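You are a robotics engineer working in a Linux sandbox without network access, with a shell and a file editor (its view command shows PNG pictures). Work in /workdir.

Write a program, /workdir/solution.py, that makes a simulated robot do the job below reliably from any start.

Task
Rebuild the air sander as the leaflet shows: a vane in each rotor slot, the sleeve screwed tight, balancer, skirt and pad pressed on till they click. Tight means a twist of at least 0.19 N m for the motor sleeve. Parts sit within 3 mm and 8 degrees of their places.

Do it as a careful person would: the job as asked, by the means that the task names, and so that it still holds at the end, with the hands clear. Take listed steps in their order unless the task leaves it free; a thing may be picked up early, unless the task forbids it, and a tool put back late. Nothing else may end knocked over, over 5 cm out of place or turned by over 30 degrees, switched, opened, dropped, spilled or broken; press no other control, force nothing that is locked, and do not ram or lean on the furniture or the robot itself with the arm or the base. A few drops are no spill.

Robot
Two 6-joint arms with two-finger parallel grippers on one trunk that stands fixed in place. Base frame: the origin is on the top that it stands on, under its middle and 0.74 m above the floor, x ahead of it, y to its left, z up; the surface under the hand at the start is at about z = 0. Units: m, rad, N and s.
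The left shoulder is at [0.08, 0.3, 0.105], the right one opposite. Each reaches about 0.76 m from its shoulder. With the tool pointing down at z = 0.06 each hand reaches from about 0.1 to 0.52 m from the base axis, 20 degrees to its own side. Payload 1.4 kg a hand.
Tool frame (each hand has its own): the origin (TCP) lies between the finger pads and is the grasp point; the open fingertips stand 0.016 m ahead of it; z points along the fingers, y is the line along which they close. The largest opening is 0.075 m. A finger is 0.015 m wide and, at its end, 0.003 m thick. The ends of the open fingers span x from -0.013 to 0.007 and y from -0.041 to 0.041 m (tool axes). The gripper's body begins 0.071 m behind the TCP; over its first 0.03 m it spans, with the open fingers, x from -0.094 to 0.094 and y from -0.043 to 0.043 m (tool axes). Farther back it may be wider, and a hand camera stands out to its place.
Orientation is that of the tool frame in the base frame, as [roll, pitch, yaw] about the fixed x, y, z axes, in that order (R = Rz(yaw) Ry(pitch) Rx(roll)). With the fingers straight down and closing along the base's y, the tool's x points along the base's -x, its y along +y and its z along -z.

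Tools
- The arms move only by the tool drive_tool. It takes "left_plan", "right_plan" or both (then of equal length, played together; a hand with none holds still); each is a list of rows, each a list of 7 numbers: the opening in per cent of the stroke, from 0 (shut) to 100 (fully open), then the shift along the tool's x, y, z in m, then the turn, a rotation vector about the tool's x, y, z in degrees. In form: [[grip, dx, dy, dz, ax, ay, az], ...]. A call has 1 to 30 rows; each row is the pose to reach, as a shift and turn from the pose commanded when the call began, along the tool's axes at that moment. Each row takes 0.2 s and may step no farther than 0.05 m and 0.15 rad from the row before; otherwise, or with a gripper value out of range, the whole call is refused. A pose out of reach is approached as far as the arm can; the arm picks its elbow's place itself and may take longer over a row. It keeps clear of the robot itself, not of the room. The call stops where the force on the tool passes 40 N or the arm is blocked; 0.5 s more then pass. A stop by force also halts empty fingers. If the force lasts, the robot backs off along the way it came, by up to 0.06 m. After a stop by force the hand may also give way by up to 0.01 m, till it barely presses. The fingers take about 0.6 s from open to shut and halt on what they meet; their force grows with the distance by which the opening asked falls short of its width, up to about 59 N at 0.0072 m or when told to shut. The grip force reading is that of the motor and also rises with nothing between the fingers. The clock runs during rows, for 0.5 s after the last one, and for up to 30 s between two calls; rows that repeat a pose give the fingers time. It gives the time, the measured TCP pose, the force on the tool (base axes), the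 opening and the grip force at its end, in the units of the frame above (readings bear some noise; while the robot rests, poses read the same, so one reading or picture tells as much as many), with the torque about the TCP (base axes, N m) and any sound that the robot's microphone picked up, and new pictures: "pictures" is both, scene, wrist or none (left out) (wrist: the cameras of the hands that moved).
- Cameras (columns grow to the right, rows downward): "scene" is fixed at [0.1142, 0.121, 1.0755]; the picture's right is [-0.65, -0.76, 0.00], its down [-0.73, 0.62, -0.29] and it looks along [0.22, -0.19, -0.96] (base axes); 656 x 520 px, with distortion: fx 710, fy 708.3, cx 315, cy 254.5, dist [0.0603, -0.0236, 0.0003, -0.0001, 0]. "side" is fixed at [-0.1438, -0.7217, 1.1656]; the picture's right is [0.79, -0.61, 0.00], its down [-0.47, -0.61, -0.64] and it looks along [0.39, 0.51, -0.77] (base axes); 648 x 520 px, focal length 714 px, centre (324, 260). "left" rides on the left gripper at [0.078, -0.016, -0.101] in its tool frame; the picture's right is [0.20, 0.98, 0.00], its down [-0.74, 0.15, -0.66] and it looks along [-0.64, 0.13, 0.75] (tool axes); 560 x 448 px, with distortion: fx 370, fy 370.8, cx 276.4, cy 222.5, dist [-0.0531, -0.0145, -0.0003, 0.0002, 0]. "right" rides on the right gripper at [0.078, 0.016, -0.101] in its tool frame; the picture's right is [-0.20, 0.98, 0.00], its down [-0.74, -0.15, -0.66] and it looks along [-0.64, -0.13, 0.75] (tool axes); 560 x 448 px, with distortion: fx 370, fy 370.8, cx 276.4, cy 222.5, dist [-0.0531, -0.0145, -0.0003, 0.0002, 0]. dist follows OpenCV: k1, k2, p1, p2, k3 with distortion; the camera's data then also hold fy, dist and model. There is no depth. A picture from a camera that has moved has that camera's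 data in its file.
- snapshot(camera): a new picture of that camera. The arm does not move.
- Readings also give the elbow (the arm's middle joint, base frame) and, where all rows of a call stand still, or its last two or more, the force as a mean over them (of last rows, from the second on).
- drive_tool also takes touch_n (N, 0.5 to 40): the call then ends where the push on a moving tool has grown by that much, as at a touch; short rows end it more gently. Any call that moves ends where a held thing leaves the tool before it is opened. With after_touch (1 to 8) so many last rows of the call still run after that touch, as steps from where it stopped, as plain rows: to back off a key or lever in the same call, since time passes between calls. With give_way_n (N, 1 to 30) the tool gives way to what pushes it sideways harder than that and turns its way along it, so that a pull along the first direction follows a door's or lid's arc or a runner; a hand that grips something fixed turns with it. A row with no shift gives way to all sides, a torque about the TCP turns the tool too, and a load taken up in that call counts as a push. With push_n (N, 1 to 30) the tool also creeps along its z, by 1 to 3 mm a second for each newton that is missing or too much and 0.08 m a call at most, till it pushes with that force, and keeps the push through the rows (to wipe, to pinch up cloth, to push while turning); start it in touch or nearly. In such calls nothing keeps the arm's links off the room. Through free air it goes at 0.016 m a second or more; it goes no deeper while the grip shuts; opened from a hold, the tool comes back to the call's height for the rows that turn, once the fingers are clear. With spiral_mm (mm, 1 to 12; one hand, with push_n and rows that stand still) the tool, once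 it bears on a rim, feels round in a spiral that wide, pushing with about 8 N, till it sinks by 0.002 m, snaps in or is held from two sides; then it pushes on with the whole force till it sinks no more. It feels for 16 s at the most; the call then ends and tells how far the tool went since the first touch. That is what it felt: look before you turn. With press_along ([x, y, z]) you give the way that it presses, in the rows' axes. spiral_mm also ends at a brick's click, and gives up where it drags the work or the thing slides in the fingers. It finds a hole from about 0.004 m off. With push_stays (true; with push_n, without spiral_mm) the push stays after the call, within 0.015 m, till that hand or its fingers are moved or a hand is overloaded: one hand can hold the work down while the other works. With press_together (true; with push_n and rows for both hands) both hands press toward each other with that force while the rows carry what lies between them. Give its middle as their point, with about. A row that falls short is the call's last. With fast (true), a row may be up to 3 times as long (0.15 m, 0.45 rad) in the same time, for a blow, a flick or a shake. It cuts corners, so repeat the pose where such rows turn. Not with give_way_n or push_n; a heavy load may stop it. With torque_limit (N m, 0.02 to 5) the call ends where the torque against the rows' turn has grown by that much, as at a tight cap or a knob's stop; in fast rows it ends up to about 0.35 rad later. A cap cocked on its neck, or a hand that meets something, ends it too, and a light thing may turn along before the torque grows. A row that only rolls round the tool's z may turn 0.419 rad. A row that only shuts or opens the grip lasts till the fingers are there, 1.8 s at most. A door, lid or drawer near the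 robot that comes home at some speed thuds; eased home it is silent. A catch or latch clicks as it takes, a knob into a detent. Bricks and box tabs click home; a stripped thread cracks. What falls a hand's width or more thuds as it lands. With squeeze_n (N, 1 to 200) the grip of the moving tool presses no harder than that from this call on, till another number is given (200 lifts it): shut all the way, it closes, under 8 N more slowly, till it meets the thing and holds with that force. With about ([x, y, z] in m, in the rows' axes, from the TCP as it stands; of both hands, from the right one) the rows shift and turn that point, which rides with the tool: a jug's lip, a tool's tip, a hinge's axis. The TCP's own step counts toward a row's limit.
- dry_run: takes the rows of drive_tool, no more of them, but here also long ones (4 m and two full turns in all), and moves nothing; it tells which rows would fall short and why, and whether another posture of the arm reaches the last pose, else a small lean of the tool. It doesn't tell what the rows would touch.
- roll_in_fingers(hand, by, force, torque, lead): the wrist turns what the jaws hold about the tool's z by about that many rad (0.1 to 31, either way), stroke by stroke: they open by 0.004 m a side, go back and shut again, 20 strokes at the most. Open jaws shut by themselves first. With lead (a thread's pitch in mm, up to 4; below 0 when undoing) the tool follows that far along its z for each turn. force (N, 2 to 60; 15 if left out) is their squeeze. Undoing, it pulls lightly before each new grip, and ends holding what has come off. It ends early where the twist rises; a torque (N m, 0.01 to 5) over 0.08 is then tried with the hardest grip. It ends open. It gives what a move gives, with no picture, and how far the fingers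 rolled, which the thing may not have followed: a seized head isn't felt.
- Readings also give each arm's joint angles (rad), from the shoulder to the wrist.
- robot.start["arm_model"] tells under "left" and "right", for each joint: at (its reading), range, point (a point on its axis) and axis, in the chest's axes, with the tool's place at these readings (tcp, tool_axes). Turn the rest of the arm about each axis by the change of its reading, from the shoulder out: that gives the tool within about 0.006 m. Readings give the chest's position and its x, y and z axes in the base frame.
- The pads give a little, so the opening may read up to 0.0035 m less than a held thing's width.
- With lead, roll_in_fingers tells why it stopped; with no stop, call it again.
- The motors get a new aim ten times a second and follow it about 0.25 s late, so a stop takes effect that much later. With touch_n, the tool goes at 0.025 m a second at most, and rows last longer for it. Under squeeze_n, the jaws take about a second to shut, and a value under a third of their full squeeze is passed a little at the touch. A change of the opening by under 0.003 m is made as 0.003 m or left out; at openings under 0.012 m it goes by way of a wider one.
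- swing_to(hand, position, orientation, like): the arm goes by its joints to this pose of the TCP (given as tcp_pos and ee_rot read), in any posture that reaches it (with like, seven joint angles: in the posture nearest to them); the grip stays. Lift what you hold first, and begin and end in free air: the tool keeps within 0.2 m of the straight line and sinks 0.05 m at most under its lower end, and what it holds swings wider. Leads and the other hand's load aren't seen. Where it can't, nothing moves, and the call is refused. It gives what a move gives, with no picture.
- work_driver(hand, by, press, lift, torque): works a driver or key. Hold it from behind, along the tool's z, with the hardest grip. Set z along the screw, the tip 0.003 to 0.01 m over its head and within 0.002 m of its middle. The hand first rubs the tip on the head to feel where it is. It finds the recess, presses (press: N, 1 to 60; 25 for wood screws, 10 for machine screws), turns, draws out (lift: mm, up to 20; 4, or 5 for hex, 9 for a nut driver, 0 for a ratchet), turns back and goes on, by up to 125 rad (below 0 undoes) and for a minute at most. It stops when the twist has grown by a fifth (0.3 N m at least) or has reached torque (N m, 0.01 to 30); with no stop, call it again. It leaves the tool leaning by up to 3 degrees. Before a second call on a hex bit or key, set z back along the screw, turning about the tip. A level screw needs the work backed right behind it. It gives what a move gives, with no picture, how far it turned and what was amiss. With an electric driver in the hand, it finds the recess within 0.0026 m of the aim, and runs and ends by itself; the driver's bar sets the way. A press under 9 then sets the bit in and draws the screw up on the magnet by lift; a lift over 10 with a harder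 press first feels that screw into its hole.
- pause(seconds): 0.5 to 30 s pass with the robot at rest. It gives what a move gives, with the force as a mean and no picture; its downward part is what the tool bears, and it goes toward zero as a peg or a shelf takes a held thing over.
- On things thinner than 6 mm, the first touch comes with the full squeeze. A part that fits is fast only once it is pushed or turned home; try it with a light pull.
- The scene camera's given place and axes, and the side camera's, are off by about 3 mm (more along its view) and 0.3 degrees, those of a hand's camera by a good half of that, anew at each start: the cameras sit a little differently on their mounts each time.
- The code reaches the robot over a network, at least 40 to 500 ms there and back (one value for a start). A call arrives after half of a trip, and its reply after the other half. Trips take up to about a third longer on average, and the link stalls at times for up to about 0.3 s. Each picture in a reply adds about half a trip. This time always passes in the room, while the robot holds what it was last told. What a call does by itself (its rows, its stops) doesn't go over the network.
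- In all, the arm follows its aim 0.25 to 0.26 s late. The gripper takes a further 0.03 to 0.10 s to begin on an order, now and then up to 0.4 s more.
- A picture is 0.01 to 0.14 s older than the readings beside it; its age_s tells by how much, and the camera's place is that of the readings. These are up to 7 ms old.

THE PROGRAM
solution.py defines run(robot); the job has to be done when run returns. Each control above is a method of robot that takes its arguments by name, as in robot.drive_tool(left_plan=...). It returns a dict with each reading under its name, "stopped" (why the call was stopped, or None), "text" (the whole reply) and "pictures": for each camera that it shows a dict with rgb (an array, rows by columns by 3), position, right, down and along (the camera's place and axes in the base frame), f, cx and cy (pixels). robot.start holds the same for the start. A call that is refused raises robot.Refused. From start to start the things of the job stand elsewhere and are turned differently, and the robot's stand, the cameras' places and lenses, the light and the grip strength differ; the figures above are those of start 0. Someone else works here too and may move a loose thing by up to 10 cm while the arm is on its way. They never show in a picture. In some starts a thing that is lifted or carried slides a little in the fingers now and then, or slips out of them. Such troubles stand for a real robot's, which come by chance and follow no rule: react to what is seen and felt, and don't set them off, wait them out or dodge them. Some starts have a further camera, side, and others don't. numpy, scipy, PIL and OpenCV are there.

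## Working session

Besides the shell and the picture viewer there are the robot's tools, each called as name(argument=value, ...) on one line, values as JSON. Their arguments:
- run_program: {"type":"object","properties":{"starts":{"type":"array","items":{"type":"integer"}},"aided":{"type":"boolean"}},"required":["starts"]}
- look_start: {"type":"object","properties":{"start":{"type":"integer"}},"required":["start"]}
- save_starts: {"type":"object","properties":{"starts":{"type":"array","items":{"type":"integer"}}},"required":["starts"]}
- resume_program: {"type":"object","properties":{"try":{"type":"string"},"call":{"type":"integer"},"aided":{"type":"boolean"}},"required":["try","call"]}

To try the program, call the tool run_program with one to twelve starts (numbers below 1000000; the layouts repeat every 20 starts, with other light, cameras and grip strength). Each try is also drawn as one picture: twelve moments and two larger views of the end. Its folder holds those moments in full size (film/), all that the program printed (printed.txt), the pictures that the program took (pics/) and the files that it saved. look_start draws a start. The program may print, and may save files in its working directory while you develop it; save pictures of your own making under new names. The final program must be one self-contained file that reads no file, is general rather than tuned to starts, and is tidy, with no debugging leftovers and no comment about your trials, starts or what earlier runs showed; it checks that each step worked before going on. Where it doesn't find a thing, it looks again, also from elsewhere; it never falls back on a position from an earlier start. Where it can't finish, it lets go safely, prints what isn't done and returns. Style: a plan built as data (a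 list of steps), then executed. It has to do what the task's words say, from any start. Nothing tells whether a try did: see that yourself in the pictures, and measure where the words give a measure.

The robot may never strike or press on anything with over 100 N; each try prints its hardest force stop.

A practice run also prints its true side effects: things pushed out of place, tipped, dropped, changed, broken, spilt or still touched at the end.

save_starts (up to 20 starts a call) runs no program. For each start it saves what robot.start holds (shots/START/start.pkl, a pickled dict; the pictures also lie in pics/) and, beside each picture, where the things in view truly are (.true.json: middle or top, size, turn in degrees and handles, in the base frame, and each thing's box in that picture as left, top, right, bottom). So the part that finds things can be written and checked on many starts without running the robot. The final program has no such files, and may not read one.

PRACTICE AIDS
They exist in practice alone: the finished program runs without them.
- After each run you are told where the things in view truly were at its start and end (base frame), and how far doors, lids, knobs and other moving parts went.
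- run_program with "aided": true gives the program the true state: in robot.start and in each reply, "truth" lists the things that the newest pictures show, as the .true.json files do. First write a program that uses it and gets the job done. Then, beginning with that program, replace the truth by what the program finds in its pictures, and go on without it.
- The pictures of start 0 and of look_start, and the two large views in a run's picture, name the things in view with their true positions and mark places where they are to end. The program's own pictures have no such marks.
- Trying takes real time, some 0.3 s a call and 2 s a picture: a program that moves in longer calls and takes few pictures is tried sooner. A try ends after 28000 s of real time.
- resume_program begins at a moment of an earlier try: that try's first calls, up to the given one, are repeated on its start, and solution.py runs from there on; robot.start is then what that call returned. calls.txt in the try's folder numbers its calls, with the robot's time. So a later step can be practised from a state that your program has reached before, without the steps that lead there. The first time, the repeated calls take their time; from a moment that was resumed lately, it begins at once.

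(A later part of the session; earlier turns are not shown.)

View /workdir/v/a.png

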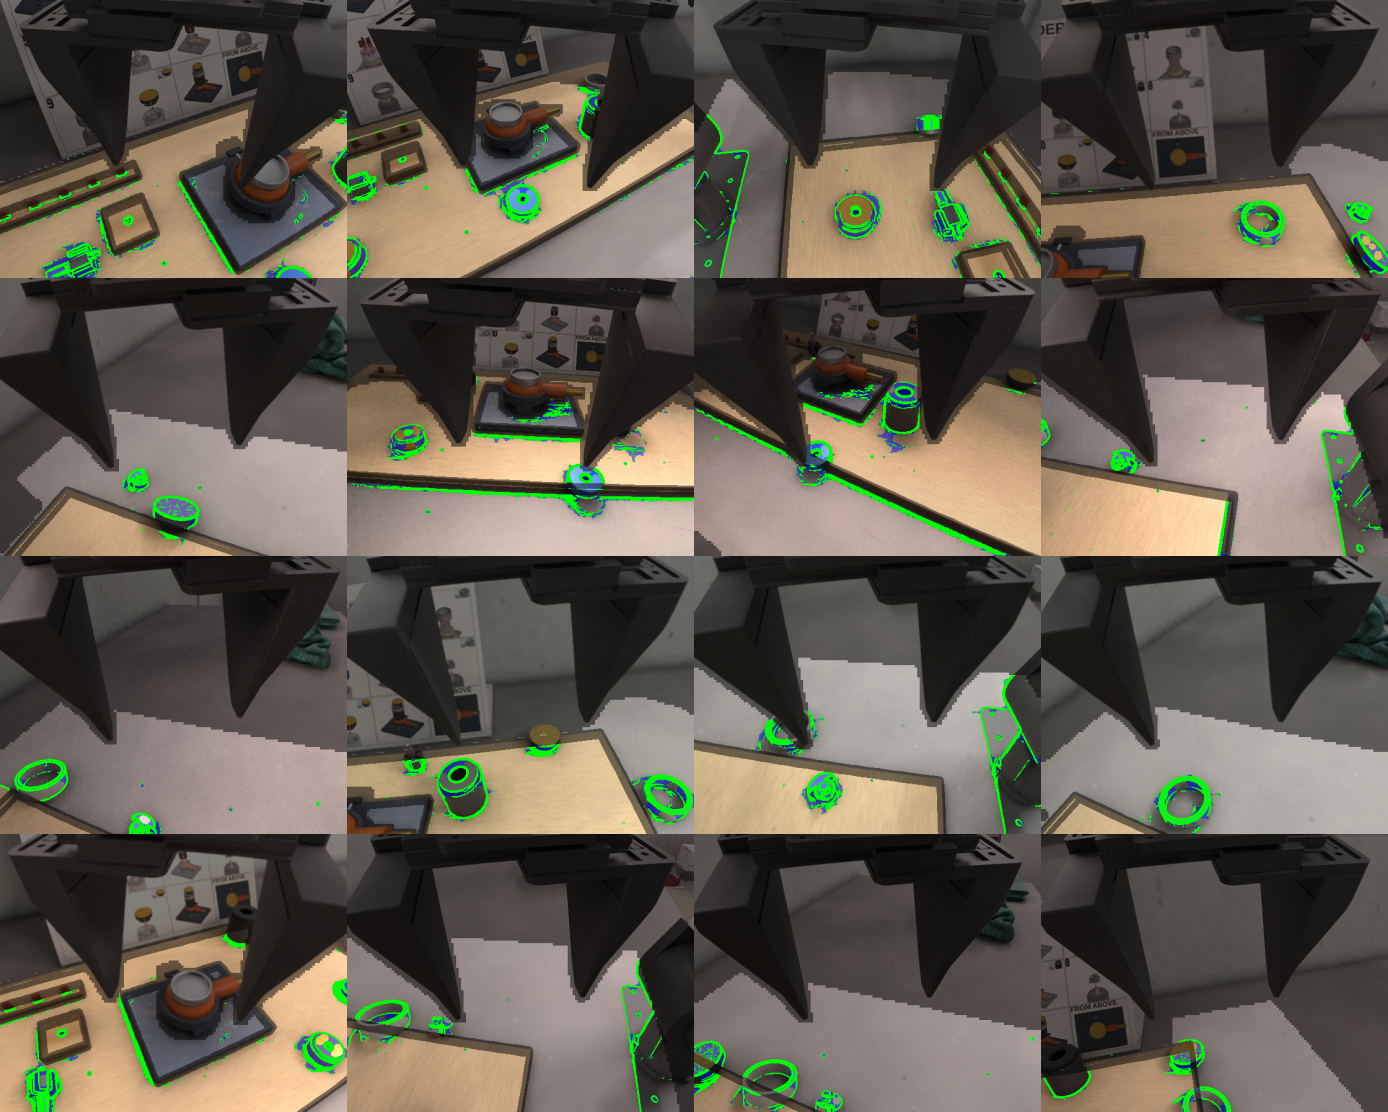

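```bash
cd /workdir; wc -l src/*.py dev/*.py; cat src/a_base.py src/b_vis.py
```

```text
    89 src/a_base.py
   334 src/b_vis.py
   102 src/c_models.py
    66 src/d_chain.py
   190 src/e_arm.py
   170 src/f_cell.py
    40 src/g_find.py
   165 src/h_hand.py
    23 dev/a1.py
    18 dev/a2.py
    28 dev/a3.py
    16 dev/a4.py
    15 dev/a5.py
    29 dev/a6.py
    36 dev/a7.py
    16 dev/a8.py
    34 dev/a9.py
    40 dev/b1.py
    70 dev/b2.py
    59 dev/dbg.py
    14 dev/det.py
    70 dev/dv.py
    38 dev/dw.py
     3 dev/ed.py
    21 dev/geo.py
    45 dev/kin.py
    27 dev/mont.py
    10 dev/off.py
     8 dev/ov.py
    25 dev/t.py
   255 dev/vis.py
    35 dev/x1.py
    32 dev/x10.py
     9 dev/x11.py
    44 dev/x2.py
    32 dev/x3.py
    39 dev/x4.py
    34 dev/x5.py
    53 dev/x6.py
    31 dev/x7.py
    61 dev/x8.py
    33 dev/x9.py
    19 dev/xlib.py
  2478 total
import copy
import functools
import itertools
from collections import namedtuple

import cv2
import numpy as np
from scipy.spatial import ConvexHull
from scipy.spatial.transform import Rotation

MM = 0.001
DEG = np.pi / 180
UP = np.array([0.0, 0.0, 1.0])
HANDS = ("left", "right")


# ---------------------------------------------------------------- poses

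def rot(vector):
    return cv2.Rodrigues(np.array(vector, float))[0]


def rotvec(R):
    return Rotation.from_matrix(R).as_rotvec()


def unit(v):
    return np.asarray(v, float) / max(np.linalg.norm(v), 1e-12)


def pose(R, p=(0, 0, 0)):
    T = np.eye(4)
    T[:3, :3], T[:3, 3] = R, p
    return T


def shift(x=0.0, y=0.0, z=0.0):
    return pose(np.eye(3), [x, y, z])


def turn(x=0.0, y=0.0, z=0.0):
    return pose(rot([x, y, z]))


def inv(T):
    return pose(T[:3, :3].T, -T[:3, :3].T @ T[:3, 3])


def apply(T, points):
    return np.asarray(points) @ T[:3, :3].T + T[:3, 3]


def moved(T, twist, about):
    """The pose shifted by twist[:3] and turned by twist[3:] about a point."""
    R = rot(twist[3:])
    return pose(R, about + twist[:3] - R @ about) @ T


def twist_to(goal, T, about):
    """The twist that moved() needs to bring T to the goal."""
    D = goal @ inv(T)
    return np.r_[apply(D, about) - about, rotvec(D[:3, :3])]


def skew(v):
    return np.cross(np.eye(3), v)


def wrap(angle, period=2 * np.pi):
    return (angle + period / 2) % period - period / 2


def tilt(T):
    return np.arccos(np.clip(T[2, 2], -1, 1))


def yaw(T):
    return np.arctan2(T[1, 0] - T[0, 1], T[0, 0] + T[1, 1])


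def toward(heading):
    return np.array([np.cos(heading), np.sin(heading), 0.0])


def tool_axes(heading, lean=0.0, roll=0.0):
    """The fingers down, then leaning toward the heading, then rolled about themselves."""
    return rot([0, 0, heading]) @ rot([0, -lean, 0]) @ np.diag([-1.0, 1, -1]) @ rot([0, 0, roll])


# ---------------------------------------------------------------- solids

class Lathe:
    """A turned solid. The profile runs anticlockwise through (radius, height, mark) in mm.

    The mark says when a ring shows in a picture: "c" also as a crease, "-" never, else as an outline."""

    def __init__(self, profile, place=np.eye(4), step=2.0):
        self.place, self.back = place, inv(place)
        self.rz = np.array([p[:2] for p in profile], float) * MM
        marks = [p[2] if len(p) > 2 else "o" for p in profile]
        self.run = np.roll(self.rz, -1, 0) - self.rz
        length = np.linalg.norm(self.run, axis=1)
        self.normal = np.c_[self.run[:, 1], -self.run[:, 0]] / length[:, None]
        self.real = self.rz[:, 0] + np.roll(self.rz[:, 0], -1) > 0
        self.middle = apply(place, [0, 0, (self.rz[:, 1].max() + self.rz[:, 1].min()) / 2])
        self.reach = np.hypot(self.rz[:, 0].max(), np.ptp(self.rz[:, 1]) / 2)
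        ring, angle, wall, share = [], [], [], []
        for i, mark in enumerate(marks):
            if self.rz[i, 0] > 0:
                n = int(np.clip(round(6.28 * self.rz[i, 0] / MM / step / 8), 2, 9)) * 8
                ring += [i] * n
                angle += list(np.arange(n) * 2 * np.pi / n)
            if self.real[i] and self.normal[i, 0] > 0.2 and length[i] > 1.9 * MM and mark != "-":
                n = max(1, round(length[i] / MM / step))
                wall += [i] * n
                share += list((np.arange(n) + 0.5) / n)
        ring, c, s = np.array(ring), np.cos(angle), np.sin(angle)
        points = np.c_[self.rz[ring, 0] * c, self.rz[ring, 0] * s, self.rz[ring, 1]]
        faces = [np.c_[n[:, 0] * c, n[:, 0] * s, n[:, 1]] for n in (self.normal[ring - 1], self.normal[ring])]
        marks = np.array(marks)[ring]
        self.cloud = apply(place, points)
        self.rows = np.stack([points, np.c_[-s, c, 0 * c]] + faces, 1)[marks != "-"]
        self.creases = marks[marks != "-"] == "c"
        self.wall, self.share = np.array(wall * 2, int), np.array(share * 2)
        self.side = np.repeat([1.0, -1.0], len(wall))

    def edges(self, eye):
        """The points, tangents and outward normals (0 on a crease) of the edges that face the eye."""
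        e = apply(self.back, eye)
        rims = facing(self.rows, self.creases, e)
        r, z = (self.rz[self.wall] + self.run[self.wall] * self.share[:, None]).T
        nr, nz = self.normal[self.wall].T
        cosine = (r - nz * (e[2] - z) / nr) / max(np.hypot(e[0], e[1]), 1e-6)
        angle = np.arctan2(e[1], e[0]) + self.side * np.arccos(np.clip(cosine, -1, 1))
        c, s = np.cos(angle), np.sin(angle)
        walls = np.stack([np.c_[r * c, r * s, z], np.c_[-nz * c, -nz * s, nr], np.c_[nr * c, nr * s, nz]], 1)
        rows = np.r_[rims, walls[np.abs(cosine) < 1]] @ self.place[:3, :3].T
        rows[:, 0] += self.place[:3, 3]
        return rows

    def hides(self, points, eye):
        p, e = apply(self.back, points), apply(self.back, eye)
        d = (e - p) / np.linalg.norm(e - p, axis=1)[:, None]
        (nr, nz), start, run = self.normal[self.real].T, self.rz[self.real], self.run[self.real]
        h = nr * start[:, 0] + nz * start[:, 1] - nz * p[:, 2:]
        g = -nz * d[:, 2:]
        a = nr ** 2 * (d[:, :2] ** 2).sum(1)[:, None] - g * g
        b = nr ** 2 * (d[:, :2] * p[:, :2]).sum(1)[:, None] - g * h
        disc = b * b - a * (nr ** 2 * (p[:, :2] ** 2).sum(1)[:, None] - h * h)
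        hit = np.zeros(len(p), bool)
        for sign in (1, -1):
            s = (-b + sign * np.sqrt(np.maximum(disc, 0))) / np.where(np.abs(a) < 1e-12, 1e-12, a)
            r = np.hypot(p[:, :1] + s * d[:, :1], p[:, 1:2] + s * d[:, 1:2]) - start[:, 0]
            z = p[:, 2:] + s * d[:, 2:] - start[:, 1]
            along = (r * run[:, 0] + z * run[:, 1]) / (run ** 2).sum(1)
            on_face = (along >= 0) & (along <= 1) & (np.abs(r * nr + z * nz) < 1e-5)
            hit |= ((disc > -1e-14) & (s > 0.8 * MM) & on_face).any(1)
        return hit

    def distance(self, points):
        p = apply(self.back, points)
        start, run = self.rz[self.real], self.run[self.real]
        r, z = np.hypot(p[:, :1], p[:, 1:2]) - start[:, 0], p[:, 2:] - start[:, 1]
        along = np.clip((r * run[:, 0] + z * run[:, 1]) / (run ** 2).sum(1), 0, 1)
        crossing = ((z > 0) != (z > run[:, 1])) & ((z * run[:, 0] - r * run[:, 1]) * run[:, 1] > 0)
        return np.hypot(r - along * run[:, 0], z - along * run[:, 1]).min(1) * (1 - 2 * (crossing.sum(1) % 2))


class Block:
    """A convex solid with the given corners in mm. use(a, b) picks the edges that show in pictures."""

    def __init__(self, corners, step=4.0, creases=False, grown=0.0, use=lambda a, b: True):
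        corners = np.array(corners, float)
        hull = ConvexHull(corners * MM)
        self.planes = np.unique(hull.equations.round(7), axis=0) - [0, 0, 0, grown * MM]
        self.middle = (corners.max(0) + corners.min(0)) / 2 * MM
        self.reach = np.linalg.norm(corners * MM - self.middle, axis=1).max() + grown * MM
        self.creases, rows, cloud = creases, [], list(corners * MM)
        for i, (face, others) in enumerate(zip(hull.simplices, hull.neighbors)):
            for k, j in enumerate(others):
                a, b = corners[np.sort(np.delete(face, k))]
                f, g = hull.equations[[i, j], :3]
                if i < j and f @ g < 0.99:
                    n = max(1, int(np.linalg.norm(b - a) / step))
                    points = (a + (b - a) * (np.arange(n)[:, None] + 1) / (n + 1)) * MM
                    cloud += list(points)
                    rows += [(p, unit(b - a), f, g) for p in points] if use(a, b) else []
        self.rows, self.cloud = np.array(rows).reshape(-1, 4, 3), np.array(cloud)

    def edges(self, eye):
        return facing(self.rows, self.creases, eye)

    def hides(self, points, eye):
        far = np.linalg.norm(eye - points, axis=1)
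        rate = (eye - points) / far[:, None] @ self.planes[:, :3].T
        s = -(points @ self.planes[:, :3].T + self.planes[:, 3]) / np.where(np.abs(rate) < 1e-9, 1e-9, rate)
        enter = np.maximum(np.where(rate < 0, s, -9).max(1), 0)
        return np.minimum(np.where(rate >= 0, s, 9).min(1), far) - enter > 0.3 * MM

    def distance(self, points):
        return (points @ self.planes[:, :3].T + self.planes[:, 3]).max(1)


def unseen(a, b):
    return False


def box(x0, x1, y0, y1, z0, z1, **options):
    return Block([(x, y, z) for x in (x0, x1) for y in (y0, y1) for z in (z0, z1)], **options)


def facing(rows, creases, eye):
    """Of edge points (place, tangent and the normals of both faces), those that the eye sees as an edge."""
    p, t, f, g = rows.transpose(1, 0, 2)
    a, b = ((eye - p) * f).sum(1) > 0, ((eye - p) * g).sum(1) > 0
    return np.stack([p, t, (f + g) * (a != b)[:, None]], 1)[(a != b) | (a & b & creases)]


def hidden(points, eye, bodies):
    """Which points the bodies, each a list of solids with its pose, hide from the eye."""
    out = np.zeros(len(points), bool)
    for solids, T in bodies:
        back = inv(T)
        p, e = apply(back, points), apply(back, eye)
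        d = (p - e) / np.linalg.norm(p - e, axis=1)[:, None]
        for solid in solids:
            to = solid.middle - e
            near = ~out & (to @ to - (d @ to) ** 2 < solid.reach ** 2)
            if near.any():
                out[near] = solid.hides(p[near], e)
    return out


def clearance(solids, T, bodies, enough=0.02):
    """The least distance between the solids at a pose and the bodies, as far as it is under enough."""
    middles, reaches = np.array([s.middle for s in solids]), np.array([s.reach for s in solids])
    for others, P in bodies:
        there = inv(P) @ T
        back, places = inv(there), apply(there, middles)
        for other in others:
            if (np.linalg.norm(places - other.middle, axis=1) - reaches).min() - other.reach < enough:
                for i in np.flatnonzero(other.distance(places) - reaches < enough):
                    enough = min(enough, other.distance(apply(there, solids[i].cloud)).min(),
                                 solids[i].distance(apply(back, other.cloud)).min())
    return enough


# ---------------------------------------------------------------- pictures

class View:
    """A picture with its camera's lens and pose, and the bodies that stood in the way when it was taken."""

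    def __init__(self, picture):
        self.rgb = picture["rgb"]
        self.smooth = cv2.GaussianBlur(self.rgb.astype(np.float32), (0, 0), 0.7)
        u, _, v = np.linalg.svd(np.c_[picture["right"], picture["down"], picture["along"]])
        self.T = pose(u @ v, picture["position"])
        self.f = np.array([picture["f"], picture.get("fy", picture["f"])])
        self.c = np.array([picture["cx"], picture["cy"]])
        self.dist = np.array(picture.get("dist", np.zeros(5)), float)
        self.screens, self.maps = [], {}

    @property
    def eye(self):
        return self.T[:3, 3]

    def red(self):
        """The same picture with nothing but its red things in it, as bright in shadow as in light."""
        view, redness = copy.copy(self), self.smooth @ np.float32([1, -2, 1])
        peak = cv2.blur(cv2.dilate(cv2.blur(redness, (3, 3)), np.ones((15, 15))), (7, 7))
        view.smooth, view.maps = np.dstack([redness * 50 / np.maximum(peak, 28)] * 3), {}
        return view

    def project(self, points):
        X = (np.asarray(points) - self.eye) @ self.T[:3, :3]
        xy = X[..., :2] / np.maximum(X[..., 2:], 1e-3)
        x, y = xy[..., 0], xy[..., 1]
        k1, k2, p1, p2, k3 = self.dist
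        r2 = np.minimum(x * x + y * y, 1.5)
        bend = np.stack([2 * p1 * x * y + p2 * (r2 + 2 * x * x), p1 * (r2 + 2 * y * y) + 2 * p2 * x * y], -1)
        return (xy * (1 + r2 * (k1 + r2 * (k2 + r2 * k3)))[..., None] + bend) * self.f + self.c

    def inside(self, uv, border=3):
        return ((uv > border) & (uv < np.array(self.rgb.shape[1::-1]) - 1 - border)).all(-1)

    def rays(self, uv):
        lens = np.array([[self.f[0], 0, self.c[0]], [0, self.f[1], self.c[1]], [0, 0, 1]])
        xy = cv2.undistortPoints(np.array(uv, float).reshape(-1, 1, 2), lens, self.dist)[:, 0]
        return np.c_[xy, np.ones(len(xy))] @ self.T[:3, :3].T

    def on_level(self, uv, z):
        d = self.rays(uv)
        return self.eye + d * ((z - self.eye[2]) / np.minimum(d[:, 2], -1e-6))[:, None]

    def sample(self, uv, image=None):
        uv = np.asarray(uv, np.float32)
        image = self.smooth if image is None else image
        return cv2.remap(image, uv[..., 0], uv[..., 1], cv2.INTER_LINEAR, borderMode=cv2.BORDER_REPLICATE)

    def outline(self, solids, T, others=()):
        """The edge points of a body that show: places, pixels and normals in the picture (outward, on an outline)."""
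        eye = apply(inv(T), self.eye)
        rows = np.concatenate([s.edges(eye) for s in solids]) @ T[:3, :3].T
        rows[:, 0] += T[:3, 3]
        rows = rows[self.inside(self.project(rows[:, 0]))]
        p, t, out = rows[~hidden(rows[:, 0], self.eye, [(solids, T), *others, *self.screens])].transpose(1, 0, 2)
        uv = self.project(p)
        along = self.project(p + t * 1e-4) - uv
        normal = np.c_[along[:, 1], -along[:, 0]] / np.maximum(np.linalg.norm(along, axis=1), 1e-9)[:, None]
        outward = ((self.project(p + out * 1e-4) - uv) * normal).sum(1)
        return p, uv, normal * np.where(outward < 0, -1, 1)[:, None]

    def slopes(self, p, uv, about):
        """How the pixels of points move for a shift and for a turn about a point."""
        grad = np.stack([self.project(p + d) - uv for d in np.eye(3) * 1e-5], -1) * 1e5
        return np.concatenate([grad, np.cross((p - about)[:, None], grad)], -1)

    def match(self, uv, normal, spread):
        """For each edge point, the offset to the likeliest edge in the picture and that edge's strength."""
        reach = int(2.5 * spread + 2.5)
        offsets = np.arange(-reach, reach + 0.1, 0.5)
        line = uv[:, None] + normal[:, None] * offsets[None, :, None]
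        along = np.c_[-normal[:, 1], normal[:, 0]][:, None] * 1.3
        colour = (self.sample(line - along) + self.sample(line) + self.sample(line + along)) / 3
        g = np.linalg.norm(colour[:, 2:] - colour[:, :-2], axis=2)
        left, mid, right = g[:, :-2], g[:, 1:-1], g[:, 2:]
        strength = edge_strength(mid)
        score = strength * ((mid >= left) & (mid > right)) * np.exp(-0.5 * (offsets[2:-2] / (1.3 * spread)) ** 2)
        i, k = np.arange(len(uv)), score.argmax(1)
        a, b, c = left[i, k], mid[i, k], right[i, k]
        offset = offsets[2:-2][k] + 0.25 * (a - c) / np.minimum(a - 2 * b + c, -1e-6)
        return np.where(score[i, k] > 0, offset, 0), strength[i, k] * (score[i, k] > 0)

    def edge_maps(self, blur):
        """How near each pixel lies to a strong edge, for eight directions of the edge's normal."""
        if not self.maps:
            gx, gy = [cv2.Sobel(self.smooth, -1, *d, scale=0.125) for d in ((1, 0), (0, 1))]
            xx, yy, xy = [cv2.transform(a, np.ones((1, 3))) for a in (gx * gx, gy * gy, gx * gy)]
            g, angle = np.sqrt(xx + yy), 0.5 * np.arctan2(2 * xy, xx - yy)
            v, u = np.indices(g.shape, dtype=np.float32)
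            sides = [cv2.remap(g, u + s * np.cos(angle), v + s * np.sin(angle), cv2.INTER_LINEAR) for s in (-1, 1)]
            thin = edge_strength(g) * (g >= sides[0]) * (g > sides[1]) * (g > 5)
            self.maps[0] = [thin * np.maximum(0, 1 - (wrap(angle - k * np.pi / 8, np.pi) / 0.5) ** 2) for k in range(8)]
        if blur not in self.maps:
            spread = [cv2.GaussianBlur(m, (0, 0), blur) for m in self.maps[0]]
            self.maps[blur] = (np.minimum(np.array(spread) * 2.5 * blur, 0.8) * 255).astype(np.uint8)
        return self.maps[blur]


def edge_strength(step):
    return np.minimum(step ** 2 / (step ** 2 + 10.0 ** 2) * np.sqrt(np.sqrt(step + 10)) / 2.7, 1)


def spread_of(shifts, turns, R=np.eye(3)):
    """The covariance of a pose with these standard deviations along and about the axes R."""
    axes = np.kron(np.eye(2), R)
    return axes @ np.diag(np.r_[np.broadcast_to(shifts, 3), np.broadcast_to(turns, 3)] ** 2) @ axes.T


def search(views, solids, T, prior, about, others, count):
    """Poses within the prior at which many of a body's edges lie on edges in the pictures, the best first."""
    root, seen = np.linalg.cholesky(prior), []
    for view in views:
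        p, uv, normal = view.outline(solids, T, others)
        keep = np.linspace(0, len(p) - 1, min(len(p), 150)).astype(int)
        if len(p):
            p, uv, normal = p[keep], uv[keep], normal[keep]
            sector = np.rint(np.arctan2(normal[:, 1], normal[:, 0]) * 8 / np.pi).astype(int) % 8
            seen.append((view, uv, sector, view.slopes(p, uv, about) @ root, normal))
    if not seen:
        return []
    across = np.concatenate([np.einsum("ni,nij->nj", normal, J) for *_, J, normal in seen])
    gains, axes = np.linalg.eigh(across.T @ across / len(across))
    pixels = np.sqrt(np.maximum(gains, 1e-9))
    random = np.random.default_rng(0)
    samples = np.r_[np.zeros((1, 6)), random.normal(size=(3000, 6)) * 1.3]
    blurs = [b for b in (6, 3) if b < pixels.max() * 0.8] + [1.5, 1.5]
    for blur in blurs:
        score = 0
        for view, uv, sector, J, _ in seen:
            maps = view.edge_maps(blur)
            u, v = [np.clip(uv[:, i] + 0.5 + (samples @ axes.T) @ J[:, i].T, 0, maps.shape[2 - i] - 1).astype(int) for i in (0, 1)]
            score = score + maps[sector, v, u].sum(1, dtype=int) / (255 * len(across))
        score, best = score - 0.004 * (samples ** 2).sum(1), []
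        while len(best) < 12 and score.max() > -1:
            best.append(samples[score.argmax()])
            score[np.linalg.norm((samples - best[-1]) * pixels, axis=1) < 1.2 * blur] = -2
        steps = random.normal(size=(len(best), 150, 6)) * np.minimum(0.5 * blur / pixels, 0.7)
        steps[:, 0] = 0
        samples = (np.array(best)[:, None] + steps).reshape(-1, 6)
    return [moved(T, root @ axes @ s, about) for s in best[:count]]


class Fit:
    """A body's pose in some pictures, the share of its edges that bear it out, and its covariance about a point."""

    def __init__(self, views, solids, T, prior, about, others=(), start=None, spreads=(2, 1.4, 1, 0.7)):
        info = np.linalg.inv(prior)
        self.T = T if start is None else start
        for spread in spreads:
            off = twist_to(self.T, T, about)
            H, b, support, self.count = info.copy(), -info @ off, 0.0, 0
            for view in views:
                p, uv, normal = view.outline(solids, self.T, others)
                if len(p):
                    offset, weight = view.match(uv, normal, spread)
                    J = np.einsum("ni,nij->nj", normal, view.slopes(p, uv, about))
                    w = weight / (1 + (offset / spread) ** 2) / (1.0 + 0.25 * spread ** 2)
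                    H, b = H + J.T * w @ J, b + J.T @ (w * offset)
                    support += (weight * np.exp(-0.5 * (offset / 0.8) ** 2)).sum()
                    self.count += len(p)
            self.T = moved(self.T, np.linalg.solve(H, b), about)
        self.cov, self.quality = np.linalg.inv(H), support / max(self.count, 1)
        self.score = support / (self.count + 5) - 0.003 * off @ info @ off


def locate(views, solids, T, prior, about, others=(), tries=3):
    """The best fit of a body that is thought to be at T, give or take the prior."""
    starts = search(views, solids, T, prior, about, others, tries) or [T]
    return max((Fit(views, solids, T, prior, about, others, start) for start in starts), key=lambda fit: fit.score)
```

```bash
cd /workdir; cat src/c_models.py src/d_chain.py
```

```text
# ---------------------------------------------------------------- the hand, the work station and the parts

MOUNT = {"left": pose(rot(np.radians([-34.35, -27.92, 74.68])), [0.0775, -0.0157, -0.1012]),
         "right": pose(rot(np.radians([-29.48, -36.2, 96.83])), [0.0775, 0.0157, -0.1013])}
STROKE = 0.075


@functools.lru_cache(128)
def fingers(gap, grown=0.0):
    """The two fingers in the tool frame, for an opening in mm."""
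    def section(side, z, back, inner, outer):
        return [(x, side * (gap / 2 + y), z) for x, y in ((8.4, inner), (8.4, outer), (back, inner), (back, inner + 1))]

    def lengthwise(a, b):
        return abs(a[2] - b[2]) > 5

    solids = []
    for side in (1, -1):
        tip, knee = section(side, 11.2, -4.4, -1.2, 1.65), section(side, -14.9, -26.9, -0.05, 6.25)
        waist, root = section(side, -43.4, -51.6, 1.2, 18.1), section(side, -70, -75, 2.4, 29)
        solids += [Block(tip + knee, 1.5, grown=grown, use=lambda a, b: lengthwise(a, b) or min(a[2], b[2]) > 0),
                   Block(knee + waist, 2.5, grown=grown, use=lengthwise), Block(waist + root, 8, grown=grown, use=unseen)]
    return solids


TIP, JAW_FRONT, JAW_BACK = 16.3 * MM, 8.2 * MM, -8 * MM


@functools.lru_cache(128)
def jaws(gap, grown=0.0):
    """The room that the two fingers take up in the tool frame, for an opening in mm."""
    def section(side, z, back, outer):
        return [(x, side * (gap / 2 + y), z) for x, y in ((8.3, 0), (8.3, outer), (back, 0), (back, min(outer, 3)))]

    solids = []
    for side in (1, -1):
        tip, knee, root = section(side, 16.3, -8, 3.3), section(side, -15, -27, 7), section(side, -70, -75, 29)
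        solids += [Block(tip + knee, 4, grown=grown, use=unseen), Block(knee + root, 8, grown=grown, use=unseen)]
    return solids


PALM = [box(-60, 22, -72, 72, -110, -68, step=15, use=unseen), box(-94, 12, -72, 72, -110, -62, step=15, use=unseen)]
WRIST = [box(-88, 0, -44, 44, -215, -110, step=15, use=unseen), box(0, 104, -42, 42, -150, -104, step=15, use=unseen),
         box(70, 104, -42, 42, -110, -86, step=15, use=unseen)]

BOARD_TOP = 0.012
ALONG_HANDLE = pose(rot([np.pi / 2, 0, 0]), [0, 0, 0.0519])
STATION = [
    box(-155, 165, -365, 355, 0, 12, step=7, use=lambda a, b: min(a[2], b[2]) > 0),
    box(-65, 65, -90, 70, 14.4, 25.2),
    Lathe([(0, 25, "-"), (31, 25, "-"), (31, 45, "-"), (30.5, 52), (29.8, 57), (29.1, 62), (26, 66, "-"), (22, 67.5, "-"), (0, 67.5, "-")]),
    Lathe([(0, 67.5, "-"), (23.55, 67.9), (23.55, 79.4), (22.85, 80.1), (21.5, 80.1, "-"), (20.5, 79, "-"), (20.5, 74, "-"), (0, 74, "-")]),
    Lathe([(31, 25, "-"), (38, 25, "-"), (38, 48, "-"), (31, 48, "-")]),
    Lathe([(0, 20, "-"), (11.6, 20, "-"), (11.6, 40), (11.6, 66), (0, 66, "-")], ALONG_HANDLE),
    Lathe([(0, 66, "-"), (5.85, 66), (5.85, 94), (0, 94, "-")], ALONG_HANDLE),
    box(38, 70, -14, 14, 36, 49, use=unseen),
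    box(10, 60, 130, 180, 12, 23.6, creases=True),
    box(93.4, 117.5, 121.5, 318, 12, 18.4, step=6, creases=True)]
ROOM = [box(-900, 900, -1200, 1200, -50, 0, step=999, use=unseen),
        Block([(x, y, z) for x, z in ((168, 0), (420, 0), (420, 275), (345, 275)) for y in (-330, 330)], 999, use=unseen)]

SLOTS = 5
SLOT_PITCH = 2 * np.pi / SLOTS


def sector(inner, outer, z0, z1, **options):
    """A slice of a disc with the given (radius, angle) corners inside and outside."""
    return Block([(r * np.cos(a), r * np.sin(a), z) for r, a in inner + outer for z in (z0, z1)], 1.5, True, **options)


def rotor_solids():
    def shows(a, b):
        return a[2] == b[2] or abs(wrap(np.arctan2(a[1], a[0]), SLOT_PITCH)) < 0.2

    half = np.arcsin(1.95 / 14)
    lobes = [sector([(3.3, a + SLOT_PITCH / 2)], [(14, a + b) for b in np.linspace(half, SLOT_PITCH - half, 5)], 10, 30, use=shows)
             for a in np.arange(SLOTS) * SLOT_PITCH]
    return lobes + [Lathe([(0, 0, "-"), (3.3, 0), (4.1, 0.8), (4.1, 10, "-"), (5, 10, "-"), (5, 30), (5, 55.1, "c"), (4.1, 56), (0, 56, "-")])]


def balancer_solids():
    def shows(a, b):
        return abs(a[1] + b[1]) > 1

    weight = sector([], [(16.5, np.pi + a) for a in np.linspace(-1.11, 1.11, 5)], 0, 12, use=shows)
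    return [Lathe([(5, 0, "-"), (10, 0), (10, 10.6, "c"), (8.6, 12), (0, 12, "-"), (0, 9, "-"), (5, 9, "-")]), weight,
            Lathe([(0, 12, "-"), (5, 12), (5, 19, "c"), (4, 20), (0, 20, "-")], shift(PIN))]


PIN = 0.002
SHAPES = {
    "rear plate": [Lathe([(0, 0, "-"), (19.8, 0), (19.8, 14.7, "c"), (16.8, 14.7, "-"), (16.8, 17, "c"), (5.3, 17), (4.5, 16.2), (4.5, 6, "-"), (0, 6, "-")])],
    "rotor": rotor_solids(),
    "cylinder": [Lathe([(17.1, 0), (19.9, 0), (19.9, 21.8, "c"), (17.1, 21.8, "c")])],
    "vane": [box(-5, 5, -1.5, 1.5, 0, 20, step=1.0)],
    "front plate": [Lathe([(5.4, 0), (19.9, 0), (19.9, 10.6, "c"), (6.3, 10.7), (5.4, 9.8)])],
    "sleeve": [Lathe([(23.6, 0, "-"), (27.45, 0), (27.45, 48.3, "c"), (24.5, 48.3, "-"), (24.5, 54.8), (11.8, 54.8, "c"), (11.8, 52, "-"), (23.6, 52, "-")])],
    "balancer": balancer_solids(),
    "skirt": [Lathe([(24.9, 0), (28.55, 0), (28.55, 17.5, "c"), (24.9, 17.5, "c")])],
    "pad": [Lathe([(5, 0, "-"), (17.8, 0), (17.8, 11.5, "-"), (25.15, 11.5), (25.15, 21.8, "c"), (0, 21.8, "-"), (0, 8, "-"), (5, 8, "-")])]}


# ---------------------------------------------------------------- arms

JOINTS = [0, 1, 3, 4, 5, 6]


class Chain:
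    """The kinematics of one arm as its motors read. Works on single postures and on stacks of them."""

    def __init__(self, start, hand):
        model = start["arm_model"][hand]
        chest = pose(np.array(start["chest axes"]).T, start["chest position"])
        self.at, self.range = np.array(model["at"])[JOINTS], np.array(model["range"])[JOINTS]
        self.point = apply(chest, np.array(model["point"])[JOINTS])
        self.axis = np.array([unit(chest[:3, :3] @ model["axis"][j]) for j in JOINTS])
        u, _, v = np.linalg.svd(np.array(model["tool_axes"]).T)
        self.tool = chest @ pose(u @ v, model["tcp"])
        self.screws = np.zeros((6, 4, 4))
        for screw, axis, point in zip(self.screws, self.axis, self.point):
            screw[:3, :3], screw[:3, 3] = skew(axis), np.cross(point, axis)

    def links(self, q):
        """The tool's pose, and a point and the direction of each joint's axis."""
        angle = (np.asarray(q) - self.at)[..., None, None]
        steps = np.eye(4) + np.sin(angle) * self.screws + (1 - np.cos(angle)) * (self.screws @ self.screws)
        T, points, axes = np.eye(4), [], []
        for i in range(6):
            T = T @ steps[..., i, :, :]
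            points.append(T[..., :3, :3] @ self.point[i] + T[..., :3, 3])
            axes.append(T[..., :3, :3] @ self.axis[i])
        return T @ self.tool, np.stack(points, -2), np.stack(axes, -2)

    def forward(self, q):
        return self.links(q)[0]

    def jacobian(self, q, point=None):
        T, points, axes = self.links(q)
        point = T[..., None, :3, 3] if point is None else point
        return T, np.concatenate([np.cross(axes, point - points), axes], -1).swapaxes(-1, -2)

    def inverse(self, goal, q=None):
        """The joint angles for a tool pose, and how far they stay inside their ranges (negative: no such posture)."""
        if q is None:
            q = np.tile(self.at, goal.shape[:-2] + (1,))
            to, now = goal[..., :2, 3] - self.point[0, :2], self.tool[:2, 3] - self.point[0, :2]
            q[..., 0] += (np.arctan2(to[..., 1], to[..., 0]) - np.arctan2(now[1], now[0])) * self.axis[0, 2]
            twist = self.forward(q)[..., :3, :3].swapaxes(-1, -2) @ goal[..., :3, :3]
            spin = np.arctan2(twist[..., 1, 0] - twist[..., 0, 1], twist[..., 0, 0] + twist[..., 1, 1])
            q[..., 5] += spin * np.sign(self.axis[5] @ self.tool[:3, 2])
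        q = q + np.zeros(goal.shape[:-2] + (6,))
        for _ in range(25):
            T, J = self.jacobian(q)
            error = np.concatenate([goal[..., :3, 3] - T[..., :3, 3], rotvec(goal[..., :3, :3] @ T[..., :3, :3].swapaxes(-1, -2))], -1)
            miss = np.abs(error).max(-1)
            if miss.max() < 1e-6:
                break
            Jt = J.swapaxes(-1, -2)
            step = np.linalg.solve(Jt @ J + 1e-5 * np.eye(6), Jt @ error[..., None])[..., 0]
            q = q + step / np.maximum(1, np.abs(step).max(-1, keepdims=True) / 0.4)
        middle = self.range.mean(1)
        q = middle + wrap(q - middle)
        return q, np.where(miss < 1e-4, self.margin(q), -9.0)

    def margin(self, q):
        return np.minimum(q - self.range[:, 0], self.range[:, 1] - q).min(-1)
```

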